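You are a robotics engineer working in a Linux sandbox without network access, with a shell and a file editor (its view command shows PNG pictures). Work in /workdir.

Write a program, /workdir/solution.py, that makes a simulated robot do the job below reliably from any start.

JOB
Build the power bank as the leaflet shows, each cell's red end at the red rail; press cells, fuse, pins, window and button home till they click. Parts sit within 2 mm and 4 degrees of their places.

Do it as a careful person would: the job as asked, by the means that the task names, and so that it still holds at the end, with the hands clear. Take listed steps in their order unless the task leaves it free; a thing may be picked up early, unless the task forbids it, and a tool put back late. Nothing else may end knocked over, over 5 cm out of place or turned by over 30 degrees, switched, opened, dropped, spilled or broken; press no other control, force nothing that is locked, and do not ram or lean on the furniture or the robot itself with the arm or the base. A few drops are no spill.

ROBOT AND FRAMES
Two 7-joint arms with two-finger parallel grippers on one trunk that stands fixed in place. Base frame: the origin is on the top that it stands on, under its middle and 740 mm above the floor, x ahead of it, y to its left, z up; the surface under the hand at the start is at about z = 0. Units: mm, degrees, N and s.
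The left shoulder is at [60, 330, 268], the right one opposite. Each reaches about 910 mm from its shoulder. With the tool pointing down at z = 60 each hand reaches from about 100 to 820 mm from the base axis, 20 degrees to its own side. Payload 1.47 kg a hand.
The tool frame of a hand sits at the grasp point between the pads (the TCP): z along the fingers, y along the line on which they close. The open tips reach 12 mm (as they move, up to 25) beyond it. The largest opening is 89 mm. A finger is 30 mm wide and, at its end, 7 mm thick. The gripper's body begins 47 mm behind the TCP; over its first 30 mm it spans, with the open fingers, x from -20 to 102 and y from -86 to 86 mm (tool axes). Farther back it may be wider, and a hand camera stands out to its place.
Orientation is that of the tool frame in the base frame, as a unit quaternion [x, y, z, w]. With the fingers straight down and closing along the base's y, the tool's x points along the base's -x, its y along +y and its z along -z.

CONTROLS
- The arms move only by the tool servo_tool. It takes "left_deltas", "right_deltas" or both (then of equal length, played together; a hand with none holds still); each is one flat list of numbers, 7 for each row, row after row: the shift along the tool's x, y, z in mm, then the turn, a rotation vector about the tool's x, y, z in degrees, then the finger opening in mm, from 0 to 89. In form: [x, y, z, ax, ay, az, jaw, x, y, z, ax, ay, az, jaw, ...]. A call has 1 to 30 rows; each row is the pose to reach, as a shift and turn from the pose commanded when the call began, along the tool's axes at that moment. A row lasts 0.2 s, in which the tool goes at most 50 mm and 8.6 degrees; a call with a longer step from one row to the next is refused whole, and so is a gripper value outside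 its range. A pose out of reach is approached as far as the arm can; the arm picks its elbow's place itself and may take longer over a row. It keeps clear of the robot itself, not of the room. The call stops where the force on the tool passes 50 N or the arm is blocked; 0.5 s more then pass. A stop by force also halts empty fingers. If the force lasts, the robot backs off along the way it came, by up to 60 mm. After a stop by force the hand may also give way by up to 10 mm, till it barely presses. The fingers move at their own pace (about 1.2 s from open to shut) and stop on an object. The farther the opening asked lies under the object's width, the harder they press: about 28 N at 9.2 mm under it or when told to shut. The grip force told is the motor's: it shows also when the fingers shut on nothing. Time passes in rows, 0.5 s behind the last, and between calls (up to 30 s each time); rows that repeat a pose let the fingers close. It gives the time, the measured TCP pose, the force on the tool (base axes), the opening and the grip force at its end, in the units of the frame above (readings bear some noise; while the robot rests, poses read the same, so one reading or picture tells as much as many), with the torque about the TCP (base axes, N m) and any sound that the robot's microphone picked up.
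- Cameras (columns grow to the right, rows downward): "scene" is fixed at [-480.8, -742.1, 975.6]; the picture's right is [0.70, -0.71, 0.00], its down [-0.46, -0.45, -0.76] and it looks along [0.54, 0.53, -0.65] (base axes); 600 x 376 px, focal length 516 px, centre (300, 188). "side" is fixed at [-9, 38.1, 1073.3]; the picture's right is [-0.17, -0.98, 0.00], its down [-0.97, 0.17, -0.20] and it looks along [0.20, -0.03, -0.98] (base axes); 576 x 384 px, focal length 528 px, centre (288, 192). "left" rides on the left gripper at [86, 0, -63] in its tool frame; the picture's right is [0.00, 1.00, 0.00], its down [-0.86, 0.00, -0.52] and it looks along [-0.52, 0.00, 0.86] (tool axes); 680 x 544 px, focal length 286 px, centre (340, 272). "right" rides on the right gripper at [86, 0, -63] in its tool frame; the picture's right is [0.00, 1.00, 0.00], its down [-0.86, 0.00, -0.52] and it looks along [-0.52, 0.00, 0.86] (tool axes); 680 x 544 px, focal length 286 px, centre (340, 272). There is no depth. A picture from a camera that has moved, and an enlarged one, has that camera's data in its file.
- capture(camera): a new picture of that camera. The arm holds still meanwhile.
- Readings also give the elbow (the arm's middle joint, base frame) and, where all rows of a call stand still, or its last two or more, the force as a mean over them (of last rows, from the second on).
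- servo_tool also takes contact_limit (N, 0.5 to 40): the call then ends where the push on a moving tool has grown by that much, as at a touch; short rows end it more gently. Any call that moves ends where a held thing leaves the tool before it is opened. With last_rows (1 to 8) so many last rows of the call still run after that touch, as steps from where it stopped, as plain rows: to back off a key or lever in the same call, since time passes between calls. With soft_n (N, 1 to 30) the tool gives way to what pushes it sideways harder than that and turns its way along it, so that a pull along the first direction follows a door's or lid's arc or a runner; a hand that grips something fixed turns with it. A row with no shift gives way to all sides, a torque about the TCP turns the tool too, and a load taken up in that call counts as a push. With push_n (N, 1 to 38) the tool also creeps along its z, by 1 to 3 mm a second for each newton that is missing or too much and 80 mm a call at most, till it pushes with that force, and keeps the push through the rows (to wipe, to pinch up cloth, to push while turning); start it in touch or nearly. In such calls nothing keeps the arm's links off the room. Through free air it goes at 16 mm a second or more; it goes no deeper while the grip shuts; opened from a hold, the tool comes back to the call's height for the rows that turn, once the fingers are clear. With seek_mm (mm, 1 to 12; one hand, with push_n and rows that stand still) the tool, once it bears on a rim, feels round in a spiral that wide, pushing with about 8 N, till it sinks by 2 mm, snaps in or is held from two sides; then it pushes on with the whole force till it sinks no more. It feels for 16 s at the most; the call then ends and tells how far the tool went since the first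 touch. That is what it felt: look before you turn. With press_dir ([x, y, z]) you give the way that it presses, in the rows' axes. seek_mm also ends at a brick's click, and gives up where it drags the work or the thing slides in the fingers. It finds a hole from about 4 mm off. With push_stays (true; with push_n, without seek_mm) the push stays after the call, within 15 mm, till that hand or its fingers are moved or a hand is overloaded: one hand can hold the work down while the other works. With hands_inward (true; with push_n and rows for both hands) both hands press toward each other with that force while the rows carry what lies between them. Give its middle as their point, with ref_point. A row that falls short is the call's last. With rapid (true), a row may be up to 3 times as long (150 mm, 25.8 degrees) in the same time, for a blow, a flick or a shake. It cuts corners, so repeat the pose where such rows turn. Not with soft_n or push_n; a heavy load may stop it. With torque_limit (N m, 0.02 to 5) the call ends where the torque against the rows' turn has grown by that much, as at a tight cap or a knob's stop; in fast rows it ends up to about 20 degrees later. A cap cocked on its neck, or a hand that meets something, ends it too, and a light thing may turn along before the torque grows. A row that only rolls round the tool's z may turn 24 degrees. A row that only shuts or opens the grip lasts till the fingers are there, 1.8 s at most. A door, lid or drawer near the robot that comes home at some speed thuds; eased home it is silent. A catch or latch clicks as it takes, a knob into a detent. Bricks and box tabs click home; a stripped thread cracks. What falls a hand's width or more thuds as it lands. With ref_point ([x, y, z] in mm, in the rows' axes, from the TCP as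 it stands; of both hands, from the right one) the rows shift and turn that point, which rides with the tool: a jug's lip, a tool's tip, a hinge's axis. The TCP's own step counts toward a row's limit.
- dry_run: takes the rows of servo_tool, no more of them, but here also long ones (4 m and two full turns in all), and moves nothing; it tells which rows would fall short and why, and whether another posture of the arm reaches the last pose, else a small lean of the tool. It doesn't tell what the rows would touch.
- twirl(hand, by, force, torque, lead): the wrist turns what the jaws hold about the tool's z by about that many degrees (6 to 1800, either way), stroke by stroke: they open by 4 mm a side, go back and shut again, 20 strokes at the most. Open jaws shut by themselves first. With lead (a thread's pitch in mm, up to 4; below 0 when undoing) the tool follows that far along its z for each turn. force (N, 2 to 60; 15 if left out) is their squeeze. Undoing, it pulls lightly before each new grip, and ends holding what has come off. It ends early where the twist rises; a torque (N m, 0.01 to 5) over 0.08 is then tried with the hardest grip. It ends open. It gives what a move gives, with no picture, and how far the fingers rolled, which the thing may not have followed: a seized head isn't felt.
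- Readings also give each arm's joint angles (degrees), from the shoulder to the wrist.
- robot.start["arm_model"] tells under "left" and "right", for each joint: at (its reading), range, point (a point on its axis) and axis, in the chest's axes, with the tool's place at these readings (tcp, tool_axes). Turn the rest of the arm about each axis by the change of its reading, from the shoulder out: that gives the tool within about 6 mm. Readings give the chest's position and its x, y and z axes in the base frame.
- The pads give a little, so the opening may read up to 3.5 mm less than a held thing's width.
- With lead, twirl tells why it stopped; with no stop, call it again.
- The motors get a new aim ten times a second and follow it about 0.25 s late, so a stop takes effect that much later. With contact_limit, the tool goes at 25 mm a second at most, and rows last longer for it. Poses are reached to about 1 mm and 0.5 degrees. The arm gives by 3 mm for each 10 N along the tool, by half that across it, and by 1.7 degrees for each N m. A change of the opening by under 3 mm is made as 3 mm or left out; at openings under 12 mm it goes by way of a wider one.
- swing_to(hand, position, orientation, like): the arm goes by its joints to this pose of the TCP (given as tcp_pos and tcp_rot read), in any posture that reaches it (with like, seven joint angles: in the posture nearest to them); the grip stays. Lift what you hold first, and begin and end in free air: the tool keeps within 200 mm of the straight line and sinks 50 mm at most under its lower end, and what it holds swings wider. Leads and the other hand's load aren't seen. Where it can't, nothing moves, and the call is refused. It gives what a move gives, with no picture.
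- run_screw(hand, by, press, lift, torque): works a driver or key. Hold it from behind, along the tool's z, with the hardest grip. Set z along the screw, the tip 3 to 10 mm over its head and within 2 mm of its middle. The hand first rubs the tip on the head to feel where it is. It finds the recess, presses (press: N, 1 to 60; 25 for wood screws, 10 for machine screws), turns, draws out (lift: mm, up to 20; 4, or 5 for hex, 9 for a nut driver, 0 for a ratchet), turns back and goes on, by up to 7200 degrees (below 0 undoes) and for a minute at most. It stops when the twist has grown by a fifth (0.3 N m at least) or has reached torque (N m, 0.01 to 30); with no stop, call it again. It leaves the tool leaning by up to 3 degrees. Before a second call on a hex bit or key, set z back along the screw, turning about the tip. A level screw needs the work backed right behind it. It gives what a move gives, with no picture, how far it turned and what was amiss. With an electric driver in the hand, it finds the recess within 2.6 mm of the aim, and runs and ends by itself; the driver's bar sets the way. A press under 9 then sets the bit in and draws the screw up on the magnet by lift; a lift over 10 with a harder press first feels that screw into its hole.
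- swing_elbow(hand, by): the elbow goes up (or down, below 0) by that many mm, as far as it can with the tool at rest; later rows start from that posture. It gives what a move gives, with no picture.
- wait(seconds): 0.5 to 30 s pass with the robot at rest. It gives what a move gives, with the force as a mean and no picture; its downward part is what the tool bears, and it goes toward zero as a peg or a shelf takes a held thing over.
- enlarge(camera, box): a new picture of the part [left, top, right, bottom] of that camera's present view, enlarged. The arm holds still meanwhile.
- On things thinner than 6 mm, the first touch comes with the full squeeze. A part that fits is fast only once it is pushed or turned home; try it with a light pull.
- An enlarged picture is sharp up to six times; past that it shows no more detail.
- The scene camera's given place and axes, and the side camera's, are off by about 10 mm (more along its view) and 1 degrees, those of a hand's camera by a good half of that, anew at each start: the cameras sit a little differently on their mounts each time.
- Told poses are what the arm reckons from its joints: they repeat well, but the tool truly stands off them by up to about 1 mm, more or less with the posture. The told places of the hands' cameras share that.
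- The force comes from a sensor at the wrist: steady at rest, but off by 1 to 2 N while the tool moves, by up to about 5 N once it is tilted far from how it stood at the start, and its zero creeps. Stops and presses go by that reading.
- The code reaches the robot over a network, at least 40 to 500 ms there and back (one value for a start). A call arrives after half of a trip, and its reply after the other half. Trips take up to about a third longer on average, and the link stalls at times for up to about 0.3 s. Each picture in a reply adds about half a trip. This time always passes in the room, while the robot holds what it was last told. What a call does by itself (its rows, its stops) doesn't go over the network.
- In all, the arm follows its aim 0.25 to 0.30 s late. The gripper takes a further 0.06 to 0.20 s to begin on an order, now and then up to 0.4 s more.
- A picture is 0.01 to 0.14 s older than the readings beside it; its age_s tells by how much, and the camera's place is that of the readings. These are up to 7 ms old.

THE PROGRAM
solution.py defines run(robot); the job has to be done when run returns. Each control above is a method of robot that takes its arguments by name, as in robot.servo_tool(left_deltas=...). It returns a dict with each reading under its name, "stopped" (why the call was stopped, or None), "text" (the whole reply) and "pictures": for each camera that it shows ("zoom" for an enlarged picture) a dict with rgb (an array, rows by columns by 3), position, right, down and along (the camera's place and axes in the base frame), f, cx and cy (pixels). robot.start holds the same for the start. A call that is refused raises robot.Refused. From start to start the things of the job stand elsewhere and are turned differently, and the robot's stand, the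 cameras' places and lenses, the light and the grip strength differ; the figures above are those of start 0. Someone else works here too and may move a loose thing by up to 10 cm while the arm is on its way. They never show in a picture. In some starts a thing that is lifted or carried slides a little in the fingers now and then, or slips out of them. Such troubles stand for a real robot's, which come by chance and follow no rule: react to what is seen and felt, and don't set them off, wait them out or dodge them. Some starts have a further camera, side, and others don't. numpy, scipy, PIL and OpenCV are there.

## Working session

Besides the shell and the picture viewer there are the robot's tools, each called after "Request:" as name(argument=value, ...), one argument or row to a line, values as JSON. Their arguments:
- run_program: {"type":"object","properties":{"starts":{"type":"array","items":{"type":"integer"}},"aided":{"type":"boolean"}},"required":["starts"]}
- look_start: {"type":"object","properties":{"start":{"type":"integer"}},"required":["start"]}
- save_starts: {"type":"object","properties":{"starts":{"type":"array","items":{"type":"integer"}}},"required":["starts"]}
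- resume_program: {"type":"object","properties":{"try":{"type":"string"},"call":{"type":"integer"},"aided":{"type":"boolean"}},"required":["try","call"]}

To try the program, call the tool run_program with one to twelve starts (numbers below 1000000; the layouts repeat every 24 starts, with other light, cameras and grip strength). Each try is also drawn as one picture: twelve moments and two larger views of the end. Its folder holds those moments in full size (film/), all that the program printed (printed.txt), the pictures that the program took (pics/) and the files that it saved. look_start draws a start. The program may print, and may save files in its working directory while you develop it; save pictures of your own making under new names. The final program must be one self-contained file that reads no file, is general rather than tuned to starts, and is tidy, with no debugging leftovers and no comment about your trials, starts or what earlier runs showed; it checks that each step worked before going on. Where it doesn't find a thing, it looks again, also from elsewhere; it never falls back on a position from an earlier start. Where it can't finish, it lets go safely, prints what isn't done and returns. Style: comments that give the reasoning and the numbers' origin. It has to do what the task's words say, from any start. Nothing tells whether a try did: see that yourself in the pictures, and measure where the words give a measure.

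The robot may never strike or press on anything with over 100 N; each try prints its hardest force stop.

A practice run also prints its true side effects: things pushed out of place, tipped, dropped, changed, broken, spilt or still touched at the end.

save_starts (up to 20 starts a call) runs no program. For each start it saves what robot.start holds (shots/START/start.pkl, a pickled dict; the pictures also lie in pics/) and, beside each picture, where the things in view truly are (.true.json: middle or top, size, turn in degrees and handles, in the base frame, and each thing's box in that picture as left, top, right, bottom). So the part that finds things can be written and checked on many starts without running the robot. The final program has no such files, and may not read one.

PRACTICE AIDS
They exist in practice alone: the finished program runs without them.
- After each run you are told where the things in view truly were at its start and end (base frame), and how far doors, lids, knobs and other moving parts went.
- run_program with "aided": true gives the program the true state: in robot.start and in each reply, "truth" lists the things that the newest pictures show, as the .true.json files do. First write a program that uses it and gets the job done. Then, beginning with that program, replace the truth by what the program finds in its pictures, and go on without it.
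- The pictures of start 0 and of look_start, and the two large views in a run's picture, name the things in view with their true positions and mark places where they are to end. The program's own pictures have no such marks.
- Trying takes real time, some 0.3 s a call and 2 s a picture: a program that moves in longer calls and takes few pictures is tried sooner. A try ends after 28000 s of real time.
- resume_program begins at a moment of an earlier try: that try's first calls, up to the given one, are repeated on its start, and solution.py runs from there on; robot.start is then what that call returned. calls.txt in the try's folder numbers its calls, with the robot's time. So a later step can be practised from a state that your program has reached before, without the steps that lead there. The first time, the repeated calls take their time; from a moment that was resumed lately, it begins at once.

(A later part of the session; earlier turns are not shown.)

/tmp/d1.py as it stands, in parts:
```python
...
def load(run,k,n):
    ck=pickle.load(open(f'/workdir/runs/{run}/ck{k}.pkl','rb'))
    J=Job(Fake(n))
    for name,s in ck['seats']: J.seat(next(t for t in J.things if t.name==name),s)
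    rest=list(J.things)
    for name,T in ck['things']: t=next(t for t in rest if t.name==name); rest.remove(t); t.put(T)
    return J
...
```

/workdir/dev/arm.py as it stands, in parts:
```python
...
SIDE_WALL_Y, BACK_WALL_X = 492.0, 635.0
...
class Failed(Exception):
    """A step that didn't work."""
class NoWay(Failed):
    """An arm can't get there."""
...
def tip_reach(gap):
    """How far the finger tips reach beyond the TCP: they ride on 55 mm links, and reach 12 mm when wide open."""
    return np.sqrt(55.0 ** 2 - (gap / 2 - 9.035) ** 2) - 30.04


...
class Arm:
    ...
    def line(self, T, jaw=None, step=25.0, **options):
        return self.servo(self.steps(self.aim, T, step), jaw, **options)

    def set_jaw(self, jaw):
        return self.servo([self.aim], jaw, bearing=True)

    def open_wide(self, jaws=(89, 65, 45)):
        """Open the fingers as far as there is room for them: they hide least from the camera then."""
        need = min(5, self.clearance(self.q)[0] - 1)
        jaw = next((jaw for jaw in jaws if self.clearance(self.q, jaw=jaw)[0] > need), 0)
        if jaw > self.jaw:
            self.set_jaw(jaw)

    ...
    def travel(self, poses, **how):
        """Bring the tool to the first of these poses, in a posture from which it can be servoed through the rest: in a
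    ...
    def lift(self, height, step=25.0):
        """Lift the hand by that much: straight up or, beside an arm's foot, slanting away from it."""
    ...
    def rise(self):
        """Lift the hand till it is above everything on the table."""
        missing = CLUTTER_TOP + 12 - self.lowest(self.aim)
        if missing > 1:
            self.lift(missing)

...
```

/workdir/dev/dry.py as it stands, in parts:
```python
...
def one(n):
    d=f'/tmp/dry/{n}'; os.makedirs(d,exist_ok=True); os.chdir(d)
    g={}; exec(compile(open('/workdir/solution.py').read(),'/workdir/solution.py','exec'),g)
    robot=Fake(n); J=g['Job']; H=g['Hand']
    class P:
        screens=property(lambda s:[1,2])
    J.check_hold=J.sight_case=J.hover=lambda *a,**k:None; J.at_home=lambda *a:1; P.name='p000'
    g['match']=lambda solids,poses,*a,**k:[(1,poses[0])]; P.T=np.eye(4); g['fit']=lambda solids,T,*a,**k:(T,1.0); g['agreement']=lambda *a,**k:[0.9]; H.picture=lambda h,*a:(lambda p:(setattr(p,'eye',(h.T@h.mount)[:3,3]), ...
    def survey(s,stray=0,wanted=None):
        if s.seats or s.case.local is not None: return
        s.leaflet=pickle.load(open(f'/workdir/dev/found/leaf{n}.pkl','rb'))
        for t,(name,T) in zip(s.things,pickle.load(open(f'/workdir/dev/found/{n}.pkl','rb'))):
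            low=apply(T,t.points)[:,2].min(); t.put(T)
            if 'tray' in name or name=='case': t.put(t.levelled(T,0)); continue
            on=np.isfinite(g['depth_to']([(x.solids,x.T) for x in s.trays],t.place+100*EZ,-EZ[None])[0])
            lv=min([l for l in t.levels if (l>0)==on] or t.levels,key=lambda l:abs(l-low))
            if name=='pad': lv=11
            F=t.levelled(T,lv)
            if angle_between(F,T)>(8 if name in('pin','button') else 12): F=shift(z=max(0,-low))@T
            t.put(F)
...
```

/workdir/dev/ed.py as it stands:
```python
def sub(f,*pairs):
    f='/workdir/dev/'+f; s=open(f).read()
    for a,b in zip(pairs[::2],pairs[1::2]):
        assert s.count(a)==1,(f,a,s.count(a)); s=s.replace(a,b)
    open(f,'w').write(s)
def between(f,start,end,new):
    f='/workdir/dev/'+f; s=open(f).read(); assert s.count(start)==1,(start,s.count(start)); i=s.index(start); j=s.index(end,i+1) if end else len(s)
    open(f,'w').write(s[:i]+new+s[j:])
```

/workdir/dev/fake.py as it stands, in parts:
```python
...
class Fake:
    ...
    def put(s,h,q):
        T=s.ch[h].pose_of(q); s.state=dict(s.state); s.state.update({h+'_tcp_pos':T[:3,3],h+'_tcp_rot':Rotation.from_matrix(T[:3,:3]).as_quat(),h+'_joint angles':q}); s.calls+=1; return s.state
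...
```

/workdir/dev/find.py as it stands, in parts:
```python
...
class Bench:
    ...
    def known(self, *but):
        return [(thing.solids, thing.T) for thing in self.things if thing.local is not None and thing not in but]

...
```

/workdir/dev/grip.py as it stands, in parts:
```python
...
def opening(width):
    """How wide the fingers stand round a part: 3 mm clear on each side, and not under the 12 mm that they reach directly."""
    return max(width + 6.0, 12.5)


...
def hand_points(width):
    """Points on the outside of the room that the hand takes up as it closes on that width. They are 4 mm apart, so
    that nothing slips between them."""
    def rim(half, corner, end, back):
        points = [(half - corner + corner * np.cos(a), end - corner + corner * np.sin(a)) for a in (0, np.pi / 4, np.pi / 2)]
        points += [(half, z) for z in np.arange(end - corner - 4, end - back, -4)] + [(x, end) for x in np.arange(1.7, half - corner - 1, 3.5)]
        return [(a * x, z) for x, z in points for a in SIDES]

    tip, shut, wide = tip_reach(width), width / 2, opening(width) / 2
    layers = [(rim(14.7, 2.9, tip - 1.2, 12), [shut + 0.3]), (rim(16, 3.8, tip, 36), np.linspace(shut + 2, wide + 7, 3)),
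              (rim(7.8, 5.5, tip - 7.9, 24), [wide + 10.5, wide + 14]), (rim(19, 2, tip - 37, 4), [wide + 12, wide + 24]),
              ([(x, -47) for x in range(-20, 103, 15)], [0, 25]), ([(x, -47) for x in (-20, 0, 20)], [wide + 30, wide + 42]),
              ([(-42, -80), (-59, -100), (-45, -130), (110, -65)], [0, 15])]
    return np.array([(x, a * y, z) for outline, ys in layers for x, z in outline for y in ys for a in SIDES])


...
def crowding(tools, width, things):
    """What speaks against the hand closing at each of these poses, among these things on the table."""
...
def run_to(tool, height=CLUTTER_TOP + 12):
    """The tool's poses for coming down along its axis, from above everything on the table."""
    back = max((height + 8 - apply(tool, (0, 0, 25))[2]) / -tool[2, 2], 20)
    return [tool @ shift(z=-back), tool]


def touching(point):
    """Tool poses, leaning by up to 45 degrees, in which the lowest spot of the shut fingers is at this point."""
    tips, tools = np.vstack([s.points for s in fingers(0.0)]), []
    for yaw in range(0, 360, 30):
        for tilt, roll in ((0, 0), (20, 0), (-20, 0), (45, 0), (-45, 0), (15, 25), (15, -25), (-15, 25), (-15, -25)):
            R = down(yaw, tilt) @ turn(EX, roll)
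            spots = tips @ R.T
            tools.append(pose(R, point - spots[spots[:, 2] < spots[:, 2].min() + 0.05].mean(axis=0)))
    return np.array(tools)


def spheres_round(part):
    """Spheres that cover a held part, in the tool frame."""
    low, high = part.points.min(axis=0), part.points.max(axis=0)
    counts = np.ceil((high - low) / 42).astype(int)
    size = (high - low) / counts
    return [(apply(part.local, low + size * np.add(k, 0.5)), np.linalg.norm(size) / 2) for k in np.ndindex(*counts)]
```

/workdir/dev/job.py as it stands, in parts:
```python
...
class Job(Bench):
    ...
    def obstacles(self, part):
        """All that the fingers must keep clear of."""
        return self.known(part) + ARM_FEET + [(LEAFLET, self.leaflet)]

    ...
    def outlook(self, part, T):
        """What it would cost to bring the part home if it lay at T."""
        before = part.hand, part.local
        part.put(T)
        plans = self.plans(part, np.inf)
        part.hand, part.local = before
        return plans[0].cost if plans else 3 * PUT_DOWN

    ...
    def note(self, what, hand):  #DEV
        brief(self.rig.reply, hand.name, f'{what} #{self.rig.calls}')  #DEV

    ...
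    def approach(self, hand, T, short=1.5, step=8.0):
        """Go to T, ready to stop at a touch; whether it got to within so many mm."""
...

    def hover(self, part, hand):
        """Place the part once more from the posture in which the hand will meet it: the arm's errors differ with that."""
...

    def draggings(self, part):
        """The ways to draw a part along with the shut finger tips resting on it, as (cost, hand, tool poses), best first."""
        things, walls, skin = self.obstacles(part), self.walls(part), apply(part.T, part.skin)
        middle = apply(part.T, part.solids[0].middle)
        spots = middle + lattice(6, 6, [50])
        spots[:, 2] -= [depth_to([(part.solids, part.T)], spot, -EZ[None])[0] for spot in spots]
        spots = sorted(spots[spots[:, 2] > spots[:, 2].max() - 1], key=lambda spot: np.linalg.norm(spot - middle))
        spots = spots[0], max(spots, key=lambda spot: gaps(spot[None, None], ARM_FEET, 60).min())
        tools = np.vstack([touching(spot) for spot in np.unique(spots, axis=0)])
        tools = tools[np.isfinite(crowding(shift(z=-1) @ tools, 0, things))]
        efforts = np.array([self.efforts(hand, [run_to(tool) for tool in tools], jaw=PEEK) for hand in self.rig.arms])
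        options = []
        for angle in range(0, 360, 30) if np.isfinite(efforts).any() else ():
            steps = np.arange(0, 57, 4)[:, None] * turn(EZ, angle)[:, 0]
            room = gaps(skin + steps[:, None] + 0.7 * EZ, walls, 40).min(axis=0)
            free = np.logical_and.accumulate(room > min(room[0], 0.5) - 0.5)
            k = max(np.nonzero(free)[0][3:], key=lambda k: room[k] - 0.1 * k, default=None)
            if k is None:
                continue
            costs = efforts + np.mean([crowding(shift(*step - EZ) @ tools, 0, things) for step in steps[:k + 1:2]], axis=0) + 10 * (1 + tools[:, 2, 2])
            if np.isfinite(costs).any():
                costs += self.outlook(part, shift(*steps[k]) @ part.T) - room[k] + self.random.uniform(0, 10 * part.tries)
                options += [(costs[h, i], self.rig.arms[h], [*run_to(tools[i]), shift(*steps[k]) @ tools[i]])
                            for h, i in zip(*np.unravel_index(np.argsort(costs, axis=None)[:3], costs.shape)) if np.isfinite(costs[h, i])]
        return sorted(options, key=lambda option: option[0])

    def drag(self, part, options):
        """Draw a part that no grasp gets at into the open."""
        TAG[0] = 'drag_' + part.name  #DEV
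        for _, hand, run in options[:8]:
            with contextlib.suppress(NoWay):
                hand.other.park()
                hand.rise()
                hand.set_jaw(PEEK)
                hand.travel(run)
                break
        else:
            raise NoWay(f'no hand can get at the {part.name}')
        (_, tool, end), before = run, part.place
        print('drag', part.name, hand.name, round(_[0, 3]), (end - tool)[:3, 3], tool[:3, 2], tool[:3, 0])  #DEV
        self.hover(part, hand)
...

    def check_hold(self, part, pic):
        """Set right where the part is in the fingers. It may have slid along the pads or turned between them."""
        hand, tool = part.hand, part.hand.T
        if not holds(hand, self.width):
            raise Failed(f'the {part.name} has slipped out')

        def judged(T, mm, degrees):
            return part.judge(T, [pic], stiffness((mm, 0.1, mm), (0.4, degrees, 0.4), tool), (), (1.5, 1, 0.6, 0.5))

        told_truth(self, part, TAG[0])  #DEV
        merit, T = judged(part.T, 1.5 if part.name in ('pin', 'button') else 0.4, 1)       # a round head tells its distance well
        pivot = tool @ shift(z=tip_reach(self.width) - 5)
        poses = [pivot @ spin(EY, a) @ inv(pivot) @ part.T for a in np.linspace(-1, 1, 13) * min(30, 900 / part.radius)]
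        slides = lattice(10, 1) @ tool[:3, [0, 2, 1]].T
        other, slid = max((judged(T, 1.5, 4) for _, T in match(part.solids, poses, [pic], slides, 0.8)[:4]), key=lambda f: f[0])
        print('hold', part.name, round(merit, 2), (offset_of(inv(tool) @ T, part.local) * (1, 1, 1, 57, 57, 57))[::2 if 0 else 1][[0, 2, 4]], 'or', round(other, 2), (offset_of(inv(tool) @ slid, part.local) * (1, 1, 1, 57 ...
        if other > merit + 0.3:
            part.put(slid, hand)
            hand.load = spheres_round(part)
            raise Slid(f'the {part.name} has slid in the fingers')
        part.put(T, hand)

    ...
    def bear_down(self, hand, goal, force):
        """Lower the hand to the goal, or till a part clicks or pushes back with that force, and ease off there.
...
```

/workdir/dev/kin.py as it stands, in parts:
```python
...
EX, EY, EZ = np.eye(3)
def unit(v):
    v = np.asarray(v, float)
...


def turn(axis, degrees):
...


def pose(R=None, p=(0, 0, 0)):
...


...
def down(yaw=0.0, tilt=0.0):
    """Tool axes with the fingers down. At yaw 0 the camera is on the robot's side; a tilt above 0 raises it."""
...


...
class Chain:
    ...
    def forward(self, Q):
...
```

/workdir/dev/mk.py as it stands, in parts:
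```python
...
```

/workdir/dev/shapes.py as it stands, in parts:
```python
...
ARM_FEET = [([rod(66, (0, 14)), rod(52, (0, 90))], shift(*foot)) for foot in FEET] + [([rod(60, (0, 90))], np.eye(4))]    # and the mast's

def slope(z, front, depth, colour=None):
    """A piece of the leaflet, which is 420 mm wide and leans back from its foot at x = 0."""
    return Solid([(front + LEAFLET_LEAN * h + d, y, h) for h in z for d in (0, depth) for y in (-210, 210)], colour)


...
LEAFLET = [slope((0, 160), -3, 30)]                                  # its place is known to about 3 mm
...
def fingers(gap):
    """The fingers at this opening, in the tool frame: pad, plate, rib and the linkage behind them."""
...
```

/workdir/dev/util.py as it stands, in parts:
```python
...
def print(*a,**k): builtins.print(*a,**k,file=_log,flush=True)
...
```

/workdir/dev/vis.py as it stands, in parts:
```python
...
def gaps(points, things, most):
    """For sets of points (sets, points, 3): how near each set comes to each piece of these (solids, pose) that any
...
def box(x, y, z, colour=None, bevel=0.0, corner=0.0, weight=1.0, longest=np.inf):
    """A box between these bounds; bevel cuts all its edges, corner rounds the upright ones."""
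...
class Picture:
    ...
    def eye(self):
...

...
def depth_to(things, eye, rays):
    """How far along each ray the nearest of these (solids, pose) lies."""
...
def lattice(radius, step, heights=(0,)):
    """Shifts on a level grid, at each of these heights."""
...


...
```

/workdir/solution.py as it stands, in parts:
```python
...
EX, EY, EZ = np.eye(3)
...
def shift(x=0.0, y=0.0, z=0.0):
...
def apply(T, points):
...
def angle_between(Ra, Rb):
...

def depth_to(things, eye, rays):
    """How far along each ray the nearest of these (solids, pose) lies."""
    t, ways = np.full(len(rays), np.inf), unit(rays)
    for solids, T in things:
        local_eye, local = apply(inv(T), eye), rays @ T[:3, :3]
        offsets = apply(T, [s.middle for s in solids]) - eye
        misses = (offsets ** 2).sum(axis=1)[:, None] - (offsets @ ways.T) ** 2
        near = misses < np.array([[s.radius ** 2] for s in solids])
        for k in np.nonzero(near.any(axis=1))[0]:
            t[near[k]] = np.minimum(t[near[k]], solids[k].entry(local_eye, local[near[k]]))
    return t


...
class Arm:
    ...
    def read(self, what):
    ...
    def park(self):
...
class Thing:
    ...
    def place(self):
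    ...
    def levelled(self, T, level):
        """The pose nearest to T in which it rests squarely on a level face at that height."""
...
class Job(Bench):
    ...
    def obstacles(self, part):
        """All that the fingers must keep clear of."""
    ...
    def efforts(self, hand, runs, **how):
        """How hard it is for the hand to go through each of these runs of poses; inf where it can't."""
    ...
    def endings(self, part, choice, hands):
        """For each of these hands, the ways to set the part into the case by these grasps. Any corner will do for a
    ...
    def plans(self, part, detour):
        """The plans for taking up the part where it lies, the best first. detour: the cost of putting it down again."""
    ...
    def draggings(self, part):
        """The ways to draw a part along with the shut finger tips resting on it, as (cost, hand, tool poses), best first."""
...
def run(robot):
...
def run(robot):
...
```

```bash
cd /workdir/dev; for n in 0 6; do echo == $n; grep -n "====.*pin" /tmp/dry/$n/log.txt; awk '/==== 1[2-6] pin/{f=1} f' /tmp/dry/$n/log.txt | grep -v "^approach\|^closed\|^let go\|^meet\|   dry\|^set\|^given\|   push" | cut -c1-200 | head -30; done; python3 - <<'E'
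import pickle,numpy as np
np.set_printoptions(precision=1,suppress=True)
for n in (0,6):
    for name,T in pickle.load(open(f'/workdir/dev/found/{n}.pkl','rb')):
        if name in('pin','torch','fuse','button','window','board'): print(n,name,T[:3,3],T[:3,2].round(2))
E
```

```text
== 0
241:==== 12 pin call 411 clock 569 real 51 cpu 51 rss 114
261:==== 13 pin call 438 clock 597 real 62 cpu 62 rss 114
320:==== 14 pin call 500 clock 693 real 83 cpu 82 rss 114
350:==== 15 pin call 546 clock 755 real 87 cpu 87 rss 114
==== 12 pin call 411 clock 569 real 51 cpu 51 rss 114
plan [(13.2, 'right', 13.6, 10), (13.3, 'right', 13.6, 10), (14.4, 'right', 13.6, 10), (14.6, 'left', 13.6, 10), (14.6, 'left', 13.6, 10)] picks 254 {'left': 77, 'right': 68}
grasp right 13.6 [-7.38  0.   29.29] [-0.26 -0.   -0.97]
proceed install 3.2
   !! 432 servo_tool ['heard: snap'] None
   !! 433 servo_tool ['heard: snap'] None
   !! 434 servo_tool ['heard: snap'] None
   !! 435 servo_tool ['heard: snap'] None
   !! 436 servo_tool ['heard: snap'] None
   !! 437 servo_tool ['heard: snap'] None
==== 13 pin call 438 clock 597 real 62 cpu 62 rss 114
drag pin right 148 [-28.  -48.5   0. ] [-0.34  0.   -0.94] [-0.94  0.    0.34]
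   !! 448 servo_tool ['heard: snap'] None
   !! 449 servo_tool ['heard: snap'] None
   !! 450 servo_tool ['heard: snap'] None
   !! 451 servo_tool ['heard: snap'] None
dragged #451 627.2 right [101.43 142.65  36.49] F [0.0, 0.0, 0.0] gap 0.0 0.0 ['heard: snap']
   !! 452 servo_tool ['heard: snap'] None
   !! 453 servo_tool ['heard: snap'] None
   !! 454 swing_to ['heard: snap'] None
   !! 455 swing_to ['heard: snap'] None
   !! 456 swing_to ['heard: snap'] None
   !! 457 swing_to ['heard: snap'] None
   !! 459 servo_tool ['heard: snap'] None
plan [] picks 0 {'left': 53, 'right': 43}
FAILED no hand can get at the pin
   !! 461 servo_tool ['heard: snap'] None
   !! 463 servo_tool ['heard: snap'] None
plan [(40.2, 'left', 5.0, 2), (43.1, 'left', 13.6, 2), (63.3, 'left', 13.6, 2), (63.8, 'left', 25.1, 2), (65.8, 'left', 13.6, 2)] picks 28 {'left': 53, 'right': 44}
   !! 464 servo_tool ['heard: snap'] None
== 6
231:==== 12 pin call 380 clock 509 real 47 cpu 46 rss 113
252:==== 13 pin call 407 clock 532 real 59 cpu 58 rss 113
289:==== 14 pin call 466 clock 609 real 80 cpu 79 rss 113
329:==== 15 pin call 544 clock 746 real 100 cpu 98 rss 113
==== 12 pin call 380 clock 509 real 47 cpu 46 rss 113
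plan [(8.6, 'left', 13.6, 10), (8.7, 'left', 13.6, 10), (8.9, 'left', 13.6, 10), (9.1, 'left', 13.6, 10), (9.4, 'left', 13.6, 10)] picks 151 {'left': 83, 'right': 78}
grasp left 13.6 [13.62  0.   27.79] [-0.26 -0.   -0.97]
proceed install 2.4
   !! 401 servo_tool ['heard: snap'] None
   !! 402 servo_tool ['heard: snap'] None
   !! 403 servo_tool ['heard: snap'] None
   !! 404 servo_tool ['heard: snap'] None
   !! 405 servo_tool ['heard: snap'] None
   !! 406 servo_tool ['heard: snap'] None
==== 13 pin call 407 clock 532 real 59 cpu 58 rss 113
plan [(109.4, 'left', 13.6, 2), (111.3, 'right', 13.6, 2), (113.6, 'left', 13.6, 2), (115.8, 'right', 13.6, 2), (116.1, 'right', 13.6, 2)] picks 6 {'left': 64, 'right': 54}
grasp left 13.6 [-17.62   0.    15.71] [0.71 0.   0.71]
proceed put_down 50.0
put down pin 66 [(49, [311.0, 1.0, 29.0]), (49, [309.0, -1.0, 29.0]), (49, [361.0, -119.0, 29.0])]
plan [(42.2, 'left', 5.0, 2), (43.8, 'right', 5.0, 2), (44.8, 'left', 13.6, 2), (48.8, 'right', 13.6, 2), (114.2, 'left', 25.1, 2)] picks 60 {'left': 64, 'right': 54}
grasp left 5.0 [-18.95   0.    20.27] [-1. -0. -0.]
proceed hand_over 22.0
proceed install 2.0
   !! 460 servo_tool ['heard: snap'] None
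   !! 461 servo_tool ['heard: snap'] None
   !! 462 servo_tool ['heard: snap'] None
   !! 463 servo_tool ['heard: snap'] None
   !! 464 servo_tool ['heard: snap'] None
   !! 465 servo_tool ['heard: snap'] None
==== 14 pin call 466 clock 609 real 80 cpu 79 rss 113
plan [] picks 0 {'left': 40, 'right': 30}
FAILED no hand can get at the pin
plan [(112.7, 'right', 25.1, 2)] picks 1 {'left': 40, 'right': 30}
grasp right 25.05 [13.2  -0.53 23.35] [0. 1. 0.]
0 pin [235.7  90.7  16.2] [-0.4 -0.3  0.9]
0 pin [136.  197.6   7. ] [-0.2 -1.  -0. ]
0 pin [140.7 372.2   9.8] [ 0.4  0.9 -0.1]
0 pin [371.9 373.8   6.9] [-1.   0.2 -0. ]
0 button [294.6  24.6   5.2] [ 0. -0.  1.]
0 torch [204.4 197.7   5.4] [-0.  0.  1.]
0 fuse [269.2  40.1   2.6] [ 0.4  0.9 -0. ]
0 board [266.  368.2   0. ] [-0. -0.  1.]
0 window [170.1  72.2   9.7] [-0.   0.1  1. ]
6 pin [184.2 140.2  16.4] [ 0. -0.  1.]
6 pin [201.9 203.3   9.9] [-0.3  0.9 -0. ]
6 pin [142.4 379.7   6.6] [-0.6 -0.8  0. ]
6 pin [159.5 229.7  10.5] [-0.7 -0.7  0. ]
6 button [231.5  66.9  10.5] [-0.7  0.5  0.5]
6 torch [382.6 317.9   1.1] [ 0.3 -0.1  1. ]
6 fuse [269.1 157.7   6.7] [-1.  -0.3 -0. ]
6 board [233.9 407.8   3.1] [ 0.  -0.1  1. ]
6 window [183.9  95.3   8. ] [-0.  0.  1.]
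```

```bash
cd /workdir/dev; cat > scene.py <<'E'
# scene(n): a Job on the fake robot with layout n's found things
import sys,os; sys.path.insert(0,'/workdir/dev')
from fake import *
def scene(n):
    d=f'/tmp/dry/s{n}'; os.makedirs(d,exist_ok=True); os.chdir(d)
    g={}; exec(compile(open('/workdir/solution.py').read(),'/workdir/solution.py','exec'),g)
    s=g['Job'](Fake(n)); s.leaflet=pickle.load(open(f'/workdir/dev/found/leaf{n}.pkl','rb'))
    for t,(name,T) in zip(s.things,pickle.load(open(f'/workdir/dev/found/{n}.pkl','rb'))):
        low=apply(T,t.points)[:,2].min(); t.put(T)
        if 'tray' in name or name=='case': t.put(t.levelled(T,0)); continue
        on=np.isfinite(g['depth_to']([(x.solids,x.T) for x in s.trays],t.place+100*EZ,-EZ[None])[0])
        lv=min([l for l in t.levels if (l>0)==on] or t.levels,key=lambda l:abs(l-low))
        if name=='pad': lv=11
        F=t.levelled(T,lv)
        if angle_between(F,T)>(8 if name in('pin','button') else 12): F=shift(z=max(0,-low))@T
        t.put(F)
    for h in s.rig.arms: h.park()
    return g,s
E
cat > /tmp/t.py <<'E'
import sys; sys.path.insert(0,'/workdir/dev')
from scene import *
for n in (0,6):
    g,s=scene(n); p=min((t for t in s.things if t.name=='pin'),key=lambda t:np.linalg.norm(t.place-(140,375,0)))
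    print(n,p.place,p.T[:3,2],[(t.name,t.place.round()) for t in s.things if t is not p and np.linalg.norm(t.place-p.place)<150])
    picks=g['pickings'](p,g['all_grasps'](p),s.obstacles(p)); print('picks',len(picks))
    for w in sorted(picks,key=lambda w:w.costs.min())[:12]:
        T=w.tools[w.costs.argmin()]; run=g['run_to'](T)
        print(round(w.costs.min()),w.grasps.width,T[:3,3],T[:3,2].round(2),T[:3,0].round(2),g['foot_room'](np.array(run),g['opening'](w.grasps.width)),[s.efforts(h,[run],jaw=g['opening'](w.grasps.width)) for h in s.rig.arms],[s.efforts(h,[run[1:]],jaw=g['opening'](w.grasps.width)) for h in s.rig.arms])
    s.homeward=s.endings(p,g['all_grasps'](p),s.rig.arms); print(len(s.plans(p,50)),len(s.draggings(p)))
E
export OMP_NUM_THREADS=1 OPENBLAS_NUM_THREADS=1; timeout 300 python3 /tmp/t.py
```

```text
0 [140.91 372.72   9.77] [ 0.43  0.89 -0.14] [('cell', array([222., 278.,  14.])), ('board', array([266., 368.,   8.]))]
picks 6
34 13.6 [147.02 385.43  28.53] [-0.17 -0.36 -0.92] [ 0.4   0.83 -0.4 ] [21.19  4.07] [array([inf]), array([inf])] [array([inf]), array([inf])]
42 13.6 [148.48 388.46  28.72] [-0.27 -0.56 -0.78] [ 0.34  0.71 -0.62] [40.98  3.83] [array([inf]), array([inf])] [array([inf]), array([inf])]
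61 13.6 [148.72 388.96  29.43] [-0.27 -0.56 -0.78] [-0.34 -0.71  0.62] [40.98  0.78] [array([inf]), array([inf])] [array([inf]), array([inf])]
67 13.6 [151.99 395.77  27.68] [-0.06 -0.13 -0.99] [ 0.43  0.89 -0.14] [9.23 0.52] [array([inf]), array([inf])] [array([inf]), array([inf])]
87 13.6 [153.19 383.31  32.01] [-0.47 -0.46 -0.76] [-0.22 -0.77  0.6 ] [43.04  0.75] [array([inf]), array([inf])] [array([inf]), array([inf])]
87 13.6 [153.19 383.31  32.01] [-0.47 -0.46 -0.76] [ 0.22  0.77 -0.6 ] [43.04  0.75] [array([inf]), array([inf])] [array([inf]), array([inf])]
0 0
6 [142.09 379.28   6.82] [-0.6 -0.8 -0. ] [('board', array([234., 407.,   8.]))]
picks 2
28 5.0 [153.08 393.75  29.33] [-0.43 -0.56 -0.71] [-0.43 -0.56  0.71] [60.19 10.68] [array([inf]), array([inf])] [array([inf]), array([inf])]
62 13.6 [146.76 385.43  28.77] [-0.43 -0.56 -0.71] [-0.43 -0.56  0.71] [50.01  1.02] [array([inf]), array([inf])] [array([inf]), array([inf])]
0 0
```

```bash
cd /workdir/dev; cp ../solution.py /tmp/sol_dry.py; sed -i "s#open('/workdir/solution.py').read()#open(os.environ.get('SOL','/workdir/solution.py')).read()#" dry.py; export OMP_NUM_THREADS=1 OPENBLAS_NUM_THREADS=1; (SOL=/tmp/sol_dry.py nohup python3 dry.py 1 2 4 5 7 9 11 12 14 15 16 17 19 20 21 22 > /tmp/dry_all.txt 2>&1 &) ; for n in 13 3 8; do echo == $n; grep "^drag \|^dragged\|NOWAY\|^====" /tmp/dry/$n/log.txt | grep -B1 -A1 "^drag " | cut -c1-150; done; python3 - <<'E'
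import pickle,numpy as np
np.set_printoptions(precision=0,suppress=True)
for n in range(24):
    o=[]
    for name,T in pickle.load(open(f'/workdir/dev/found/{n}.pkl','rb')):
        p=T[:2,3]; d=min(np.linalg.norm(np.maximum(np.abs(p-(69,s*330))-(19,8),0)) for s in(1,-1))
        if 'tray' not in name and (d<115 or p[1]>400 or np.linalg.norm(p-(55,0))<130): o.append(f'{name}{p} d{d:.0f}')
    print(n,*o)
E
```

```text
== 13
==== 2 fuse call 70 clock 111 real 12 cpu 12 rss 97
drag fuse left 263 [ 0. 20.  0.] [-0.61  0.35 -0.71] [-0.61  0.35  0.71]
dragged #80 131.6 left [220.4  180.35  31.8 ] F [0.0, 0.0, 0.0] gap 0.0 0.0 ['heard: snap']
--
==== 14 pin call 501 clock 739 real 76 cpu 75 rss 113
drag pin left 154 [-28.  -48.5   0. ] [-0.35  0.61 -0.71] [-0.35  0.61  0.71]
dragged #517 772.0 left [103.09 203.79  35.94] F [0.0, 0.0, 0.0] gap 0.0 0.0 ['heard: snap']
== 3
==== 13 pin call 425 clock 578 real 57 cpu 56 rss 114
drag pin left 203 [10.39 -6.    0.  ] [-0.61  0.35 -0.71] [-0.61  0.35  0.71]
dragged #440 601.4 left [176.83 289.83  39.41] F [0.0, 0.0, 0.0] gap 0.0 0.1 ['heard: snap']
--
==== 15 pin call 565 clock 780 real 96 cpu 95 rss 114
drag pin left 207 [  0. -12.   0.] [-0.61  0.35 -0.71] [-0.61  0.35  0.71]
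dragged #580 805.4 left [170.79 277.87  40.18] F [0.0, 0.0, 0.0] gap 0.0 0.1 ['heard: snap']
== 8
==== 2 fuse call 92 clock 137 real 15 cpu 15 rss 99
drag fuse left 227 [  0. -12.   0.] [-0.34  0.   -0.94] [ 0.94 -0.   -0.34]
dragged #100 147.8 left [206.74  89.91  32.12] F [0.0, 0.0, 0.0] gap 0.0 0.1 ['heard: snap']
drag fuse left 227 [ 0. 28.  0.] [-0.34  0.   -0.94] [ 0.94 -0.   -0.34]
dragged #111 155.8 left [206.71 117.99  32.16] F [0.0, 0.0, 0.0] gap 0.0 0.1 ['heard: snap']
0 pad[ 179. -311.] d92 pin[141. 372.] d63
1 pad[ 183. -312.] d96 button[153. -34.] d296 board[170. 393.] d99
2 pad[ 190. -308.] d103 pin[186. 275.] d109 pin[179. 295.] d95 button[144.  21.] d307
3 pad[ 183. -313.] d95 pin[149. 297.] d66 torch[178. 352.] d91
4 pad[ 183. -312.] d96 cell[253. 408.] d179 pin[196. 292.] d112
5 pad[ 183. -312.] d95 cell[194. 423.] d136
6 pad[ 182. -312.] d95 pin[142. 380.] d69 board[234. 408.] d162
7 pad[ 183. -313.] d95 board[184. 381.] d105
8 pad[ 183. -313.] d95 torch[154. 350.] d67
9 pad[ 183. -313.] d95 pin[140. -52.] d275 pin[133. 224.] d107
10 pad[ 184. -311.] d96 pin[141.  11.] d315 torch[162. 324.] d74
11 pad[ 183. -313.] d95 pin[129.  63.] d262 pin[196. 314.] d108 button[149.  15.] d313
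12 pad[ 183. -312.] d96 pin[215. 411.] d146
13 pad[ 184. -310.] d97 pin[130. 257.] d77 torch[185. 374.] d104
14 pad[ 188. -312.] d100 pin[199. 357.] d113 torch[168. 404.] d104 window[145. -62.] d266
15 pad[ 183. -312.] d95 button[152.  86.] d244
16 pad[ 183. -311.] d95 button[146. -24.] d304 torch[154. 379.] d78 fuse[143.  43.] d285 board[164. 326.] d76
17 pad[ 182. -312.] d95 pin[318. 400.] d238 pin[134.  90.] d237 board[174. 391.] d101
18 pad[ 183. -312.] d95 torch[187. 347.] d100
19 pad[ 183. -311.] d96 pin[140. 248.] d91 torch[164. 373.] d84
20 pad[ 184. -312.] d96 pin[154. -44.] d286 torch[171. 404.] d106
21 pad[ 183. -311.] d95 board[180. 388.] d104
22 pad[ 183. -312.] d95 fuse[151.  59.] d271
23 pad[ 182. -312.] d95 pin[136. 259.] d79
```

```bash
cd /workdir/dev; cat > /tmp/e.py <<'E'
import sys; sys.path.insert(0,'/workdir/dev')
from ed import *
sub('shapes.py','''

def slope(z,''','''WALL = [([box((0, 600), (SIDE_WALL_Y - 16, 600), (0, 600))], np.eye(4))]           # with the margin that the arms keep


def slope(z,''')
sub('grip.py','''    return max(width + 6.0, 12.5)
''','''    return max(width + 6.0, 12.5) if width else 0.0
''',
'''              ([(-42, -80), (-59, -100), (-45, -130), (110, -65)], [0, 15])]
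''','''              ([(-42, -80), (-59, -100), (-45, -130), (110, -65)], [0, 15]), ([(-25, -280), (25, -280)], [25])]
''')
between('grip.py','def touching(point):','def spheres_round','''LEANS = np.array([down(yaw, tilt) @ turn(EX, roll) for yaw in range(0, 360, 30) for tilt, roll in
                  ((0, 0), (20, 0), (-20, 0), (42, 0), (-42, 0), (0, 20), (0, -20), (20, 25), (20, -25), (-20, 25), (-20, -25))])


def touching(part, tools, direction):
    """These poses of the shut hand, each brought in along that direction till it touches the part, and how far short
    of the given pose that is; inf if it passes by."""
    skin, tips, short = apply(part.T, part.skin), hand_points(0), np.full(len(tools), 40.0)
    for _ in range(12):
        R, p = tools[:, :3, :3], tools[:, None, :3, 3] - short[:, None, None] * direction
        gap = np.minimum(gaps((skin - p) @ R, [(fingers(0.0), np.eye(4))], 15).min(axis=0),
                         gaps(tips @ R.transpose(0, 2, 1) + p, [(part.solids, part.T)], 15).min(axis=0))
        short -= gap
    return np.array([shift(*-s * direction) @ T for s, T in zip(short, tools)]), np.where(gap < 0.5, short, np.inf)


def pressings(part):
    """Poses in which the shut finger tips rest on top of a part, with either end or their middle, and their costs.
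    A round part would rather roll than come along."""
    spots = apply(part.T, part.solids[0].middle) + lattice(6, 3, [50])
    spots[:, 2] -= [depth_to([(part.solids, part.T)], spot, -EZ[None])[0] for spot in spots]
    top = spots[spots[:, 2] > spots[:, 2].max() - 1].mean(axis=0)
    tools, short = touching(part, np.array([pose(R, top - R @ (x, 0, tip_reach(0))) for R in LEANS for x in (-11, 0, 11)]), -EZ)
    return tools, 2 * np.abs(short) + (5 if part.period else 25)


def pushings(part, ahead):
    """Poses in which the shut fingers stand 3 mm behind a part and low beside it, and their costs."""
    tips, (x, y, _), floor = np.vstack([s.points for s in fingers(0.0)]), part.place, apply(part.T, part.points)[:, 2].min()
    tools = []
    for R in LEANS:
        spots = tips @ R.T
        low = spots[spots[:, 2] < spots[:, 2].min() + 4]            # what reaches down beside the part is centred on it
        tools.append(pose(R, (x, y, floor + 2) - np.r_[low[:, :2].mean(axis=0), low[:, 2].min()]))
    tools, short = touching(part, np.array(tools), ahead)
    return shift(*-3 * ahead) @ tools, np.where(np.isfinite(short), 8 * (1 - np.abs(LEANS[:, :, 1] @ ahead)), np.inf)    # broadside is best


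''')
between('job.py','    def draggings(self, part):','    def check_hold','''    def draggings(self, part):
        """The ways to move a part along the table with the shut fingers, from behind or resting on it, as
        (cost, hand, whether they rest on it, tool poses), best first."""
        things, walls, skin = self.obstacles(part), self.walls(part), apply(part.T, part.skin)
        options, on_top = [], pressings(part)
        for angle in range(0, 360, 30):
            ahead = turn(EZ, angle)[:, 0]
            steps = np.arange(0, 61, 4)[:, None] * ahead
            room = gaps(skin + steps[:, None] + 0.7 * EZ, walls, 40).min(axis=0)
            free = np.logical_and.accumulate(room > np.clip(room[0], -3, 0.5) - 0.5)
            k = max(np.nonzero(free)[0][3:], key=lambda k: room[k] - 0.1 * k, default=None)
            if k is None:
                continue
            found = []
            for rests, (tools, costs) in ((True, on_top), (False, pushings(part, ahead))):
                move = steps[k] + 3 * ahead * (not rests)
                costs = costs + 10 * (1 + tools[:, 2, 2])
                for share in np.linspace(0, 1, k // 2 + 2):
                    ok = np.isfinite(costs)
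                    if ok.any():
                        costs[ok] += crowding(shift(*share * move - rests * EZ) @ tools[ok], 0, things) / (k // 2 + 2)
                best = [i for i in np.argsort(costs)[:30] if np.isfinite(costs[i])]
                runs = [[*run_to(tools[i]), shift(*move) @ tools[i]] for i in best]
                found += [(costs[i] + effort, hand, rests, run) for hand in self.rig.arms
                          for i, run, effort in zip(best, runs, self.efforts(hand, runs, jaw=0)) if np.isfinite(effort)]
            if found:
                gain = self.outlook(part, shift(*steps[k]) @ part.T) - room[k] + self.random.uniform(0, 10 * part.tries)
                options += [(cost + gain, *rest) for cost, *rest in sorted(found, key=lambda option: option[0])[:3]]
        return sorted(options, key=lambda option: option[0])

    def drag(self, part, options):
        """Move a part that no grasp gets at into the open."""
        TAG[0] = 'drag_' + part.name  #DEV
        for _, hand, rests, run in options[:8]:
            with contextlib.suppress(NoWay):
                hand.other.park()
                hand.rise()
                hand.set_jaw(0)
                hand.travel(run)
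                break
        else:
            raise NoWay(f'no hand can get at the {part.name}')
        (_, tool, end), before = run, part.place
        print('drag', part.name, hand.name, 'top' if rests else 'push', round(options[0][0]), before, (end - tool)[:3, 3], tool[:3, 2], tool[:3, 0])  #DEV
        hand.open_wide([35, 20])
        self.hover(part, hand)
        hand.set_jaw(0)
        tool, move = shift(*part.place - before) @ tool, (end - tool)[:3, 3]
        hand.line(run_to(tool)[0] @ shift(z=3))
        if rests:
            self.approach(hand, shift(z=4) @ tool)
            reached = self.bear_down(hand, shift(z=-3) @ tool, 0)[2, 3] < tool[2, 3] + 3
        else:
            reached = self.approach(hand, tool @ shift(z=-9)) and self.approach(hand, tool, 2.5, step=3)
        if not reached:
            raise Failed(f'the fingers met something at the {part.name}')
        hand.line(shift(*move - 1.2 * rests * EZ) @ hand.aim, step=4, contact_limit=12)    # 1.2 mm of give press with 4 N
        self.note('dragged', hand)  #DEV
        part.put(shift(*(hand.T - tool)[:2, 3]) @ part.T)
        if not rests:
            hand.line(shift(*-4 * unit(move)) @ hand.aim)
        hand.lift(10, step=5)
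        self.survey()

''')
sub('job.py','''self.known(part) + ARM_FEET + [(LEAFLET, self.leaflet)]''','''self.known(part) + ARM_FEET + WALL + [(LEAFLET, self.leaflet)]''')
E
python3 /tmp/e.py && python3 mk.py; cat > /tmp/t.py <<'E'
import sys,time; sys.path.insert(0,'/workdir/dev')
from scene import *
for n,name,at in ((0,'pin',(140,375,0)),(6,'pin',(140,375,0)),(3,'pin',(149,297,0)),(8,'fuse',(0,0,0))):
    g,s=scene(n); p=min((t for t in s.things if t.name==name),key=lambda t:np.linalg.norm(t.place-at))
    P,A,pp,R=s.rig.left.chain.forward(s.rig.left.q); print('flange',np.linalg.norm(P[0,6]-pp[0]))
    print(n,p.place,p.T[:3,2],[(t.name,t.place.round()) for t in s.things if t is not p and np.linalg.norm(t.place-p.place)<100])
    s.homeward=s.endings(p,g['all_grasps'](p),s.rig.arms); t=time.time(); print('plans',len(s.plans(p,50)),time.time()-t); o=s.draggings(p); print(len(o),time.time()-t)
    for c,h,r,run in o[:7]: print(round(c),h.name,r,run[1][:3,3],(run[2]-run[1])[:3,3],run[1][:3,2].round(2),run[1][:3,0].round(2),g['foot_room'](np.array(run),0))
E
export OMP_NUM_THREADS=1 OPENBLAS_NUM_THREADS=1; timeout 560 python3 /tmp/t.py; cat /tmp/dry_all.txt
```

```text
flange 149.80150199514023
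0 [140.91 372.72   9.77] [ 0.43  0.89 -0.14] []
plans 0 0.22243380546569824
35 10.472350358963013
77 right True [163.05 376.63  34.7 ] [16.   27.71  0.  ] [-0.48  0.21 -0.85] [ 0.81  0.47 -0.34] [32.15 13.5  41.29]
77 right True [163.05 376.63  34.7 ] [24.25 14.    0.  ] [-0.48  0.21 -0.85] [ 0.81  0.47 -0.34] [32.15 13.5  40.34]
80 left True [160.27 386.9   35.3 ] [24.25 14.    0.  ] [-0.52 -0.06 -0.85] [-0.47 -0.81  0.34] [40.21 10.01 33.9 ]
80 right True [163.05 376.63  34.7 ] [28.  0.  0.] [-0.48  0.21 -0.85] [ 0.81  0.47 -0.34] [32.15 13.5  37.52]
81 left True [163.05 376.63  34.7 ] [28.  0.  0.] [-0.48  0.21 -0.85] [ 0.81  0.47 -0.34] [32.15 13.5  37.52]
81 right True [155.15 381.95  39.48] [28.  0.  0.] [-0.3   0.17 -0.94] [0.5  0.87 0.  ] [16.19  6.04 26.79]
82 right True [160.32 366.33  35.59] [24.25 14.    0.  ] [-0.31  0.42 -0.85] [ 0.94 -0.   -0.34] [16.67  6.9  29.58]
flange 149.80003337783347
6 [142.09 379.28   6.82] [-0.6 -0.8 -0. ] [('board', array([234., 407.,   8.]))]
plans 0 0.191603422164917
35 9.278465032577515
56 right True [159.78 374.93  31.93] [ 31.18 -18.     0.  ] [-0.48  0.21 -0.85] [ 0.81  0.47 -0.34] [29.88 11.01 32.46]
61 left True [156.99 385.21  33.38] [ 31.18 -18.     0.  ] [-0.52 -0.06 -0.85] [-0.47 -0.81  0.34] [37.62  6.95 30.78]
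61 right True [157.05 364.64  32.11] [ 31.18 -18.     0.  ] [-0.31  0.42 -0.85] [ 0.94 -0.   -0.34] [14.48  4.05 30.31]
151 right True [159.78 374.93  31.93] [14.   24.25  0.  ] [-0.48  0.21 -0.85] [ 0.81  0.47 -0.34] [29.88 11.01 34.95]
151 right True [159.78 374.93  31.93] [28.  0.  0.] [-0.48  0.21 -0.85] [ 0.81  0.47 -0.34] [29.88 11.01 34.74]
152 right True [159.78 374.93  31.93] [20.78 12.    0.  ] [-0.48  0.21 -0.85] [ 0.81  0.47 -0.34] [29.88 11.01 33.69]
152 left True [159.78 374.93  31.93] [ 0. 40.  0.] [-0.48  0.21 -0.85] [ 0.81  0.47 -0.34] [29.88 11.01 33.9 ]
flange 149.79999999999993
3 [149.66 297.06  10.81] [0.96 0.27 0.  ] [('pin', array([227., 318.,   7.])), ('torch', array([178., 352.,   8.])), ('board', array([238., 256.,  12.]))]
plans 0 0.2784740924835205
12 5.268550634384155
192 right True [165.68 280.84  37.19] [  0. -12.   0.] [-0.42  0.31 -0.85] [0.   0.94 0.34] [41.91 13.92 19.82]
192 left True [165.68 280.84  37.19] [  0. -12.   0.] [-0.42  0.31 -0.85] [-0.   -0.94 -0.34] [41.91 13.92 19.82]
192 right True [166.44 290.4   40.86] [12.  0.  0.] [ 0.    0.34 -0.94] [ 1. -0.  0.] [19.12  6.36 15.16]
193 right True [167.06 293.57  41.24] [10.39 -6.    0.  ] [-0.48  0.21 -0.85] [-0.81 -0.47  0.34] [35.7   9.01 20.47]
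193 right True [165.68 280.84  37.19] [  0. -12.   0.] [-0.42  0.31 -0.85] [-0.   -0.94 -0.34] [41.91 13.92 19.82]
193 right True [174.06 298.68  38.21] [10.39 -6.    0.  ] [-0.34  0.   -0.94] [ 0.94 -0.   -0.34] [32.33 17.14 28.39]
193 right True [167.06 293.57  41.24] [10.39 -6.    0.  ] [-0.48  0.21 -0.85] [ 0.81  0.47 -0.34] [35.7   9.01 20.47]
flange 149.80003337783342
8 [213.71 104.48   6.6 ] [-0.56 -0.83  0.  ] [('parts tray', array([258., 185.,   8.])), ('cell', array([313.,  95.,  14.])), ('pin', array([284.,  57.,  11.])), ('board', array([244., 192.,  12.])), ('window', array([167.,  76.,  11.]))]
plans 0 0.15150046348571777
9 4.715128183364868
149 left False [212.55  79.6   33.81] [ 0. 19.  0.] [-0.48  0.21 -0.85] [-0.81 -0.47  0.34] [223.02 187.4  171.43]
150 left False [212.55  79.6   33.81] [ 0. 19.  0.] [-0.48  0.21 -0.85] [ 0.81  0.47 -0.34] [223.02 187.42 171.52]
150 left False [212.55  93.55  33.81] [ 0. 19.  0.] [-0.48 -0.21 -0.85] [ 0.81 -0.47 -0.34] [182.1  162.79 148.65]
154 left False [212.55 114.69  33.81] [  0. -15.   0.] [-0.48  0.21 -0.85] [-0.81 -0.47  0.34] [193.44 158.26 170.52]
155 left False [212.55 114.69  33.81] [  0. -15.   0.] [-0.48  0.21 -0.85] [ 0.81  0.47 -0.34] [193.44 158.42 170.62]
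156 right False [203.52  84.51  33.81] [11.5  19.92  0.  ] [ 0.52 -0.06 -0.85] [-0.47  0.81 -0.34] [84.75 89.53 73.37]
156 right False [212.55 114.69  33.81] [  0. -15.   0.] [-0.48  0.21 -0.85] [ 0.81  0.47 -0.34] [193.44 158.42 170.62]
2 boa:l69l15p tor:r25 fus:r58h cel:l25 cel:l16 cel:l19 cel:l16 cel:l16 cel:l19 pad:l14 pad:l45 lid:r8 pin:l46h pin:r13 pin:r100r43ph pin:r48h win:l17 but:l14 end:   swings 106 dry 14 t 93 
1 boa:l7r80l14pCNN tor:r27 fus:l58h cel:l18 cel:l20 cel:l18 cel:l18 cel:l16 cel:l16 pad:l15 pad:r54 lid:l9 pin:r71r36ph pin:l93l43ph pin:r68h pin:r47h win:r38 but:l11 end:   swings 127 dry 10 t 111 
```

```bash
cd /workdir/dev; cat > top.py <<'E'
import cv2
from scene import *
def top(g,s,mid,half=110,z=4):
    im=np.full((2*half*z,2*half*z,3),230,np.uint8); rng=np.random.default_rng(0)
    px=lambda p:np.round(np.c_[(mid[1]-p[:,1]+half)*z,(mid[0]-p[:,0]+half)*z]).astype(np.int32)
    items=[(apply(T,x.points),x.colour) for solids,T in s.obstacles(None) for x in solids]
    col={'red':(0,0,220),'orange':(0,130,255),'yellow':(0,220,220),'green':(0,160,0),'pcb':(0,90,0),'white':(255,255,255),'black':(20,20,20),'edge':(170,140,110),None:(200,180,160)}
    for p,c in sorted(items,key=lambda i:i[0][:,2].max()):
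        h=cv2.convexHull(px(p)); cv2.fillConvexPoly(im,h,col.get(c,(130,130,130))); cv2.polylines(im,[h],True,(0,0,0),1)
    return im
if __name__=='__main__':
    ims=[]
    for a in sys.argv[1:]:
        n,x,y=map(int,a.split(',')); g,s=scene(n); ims.append(top(g,s,(x,y),80,3))
    cv2.imwrite('/tmp/a.png',np.hstack(ims))
E
export OMP_NUM_THREADS=1 OPENBLAS_NUM_THREADS=1; timeout 300 python3 top.py 3,160,297 8,214,104 13,150,257
```

```text
(no output)
```

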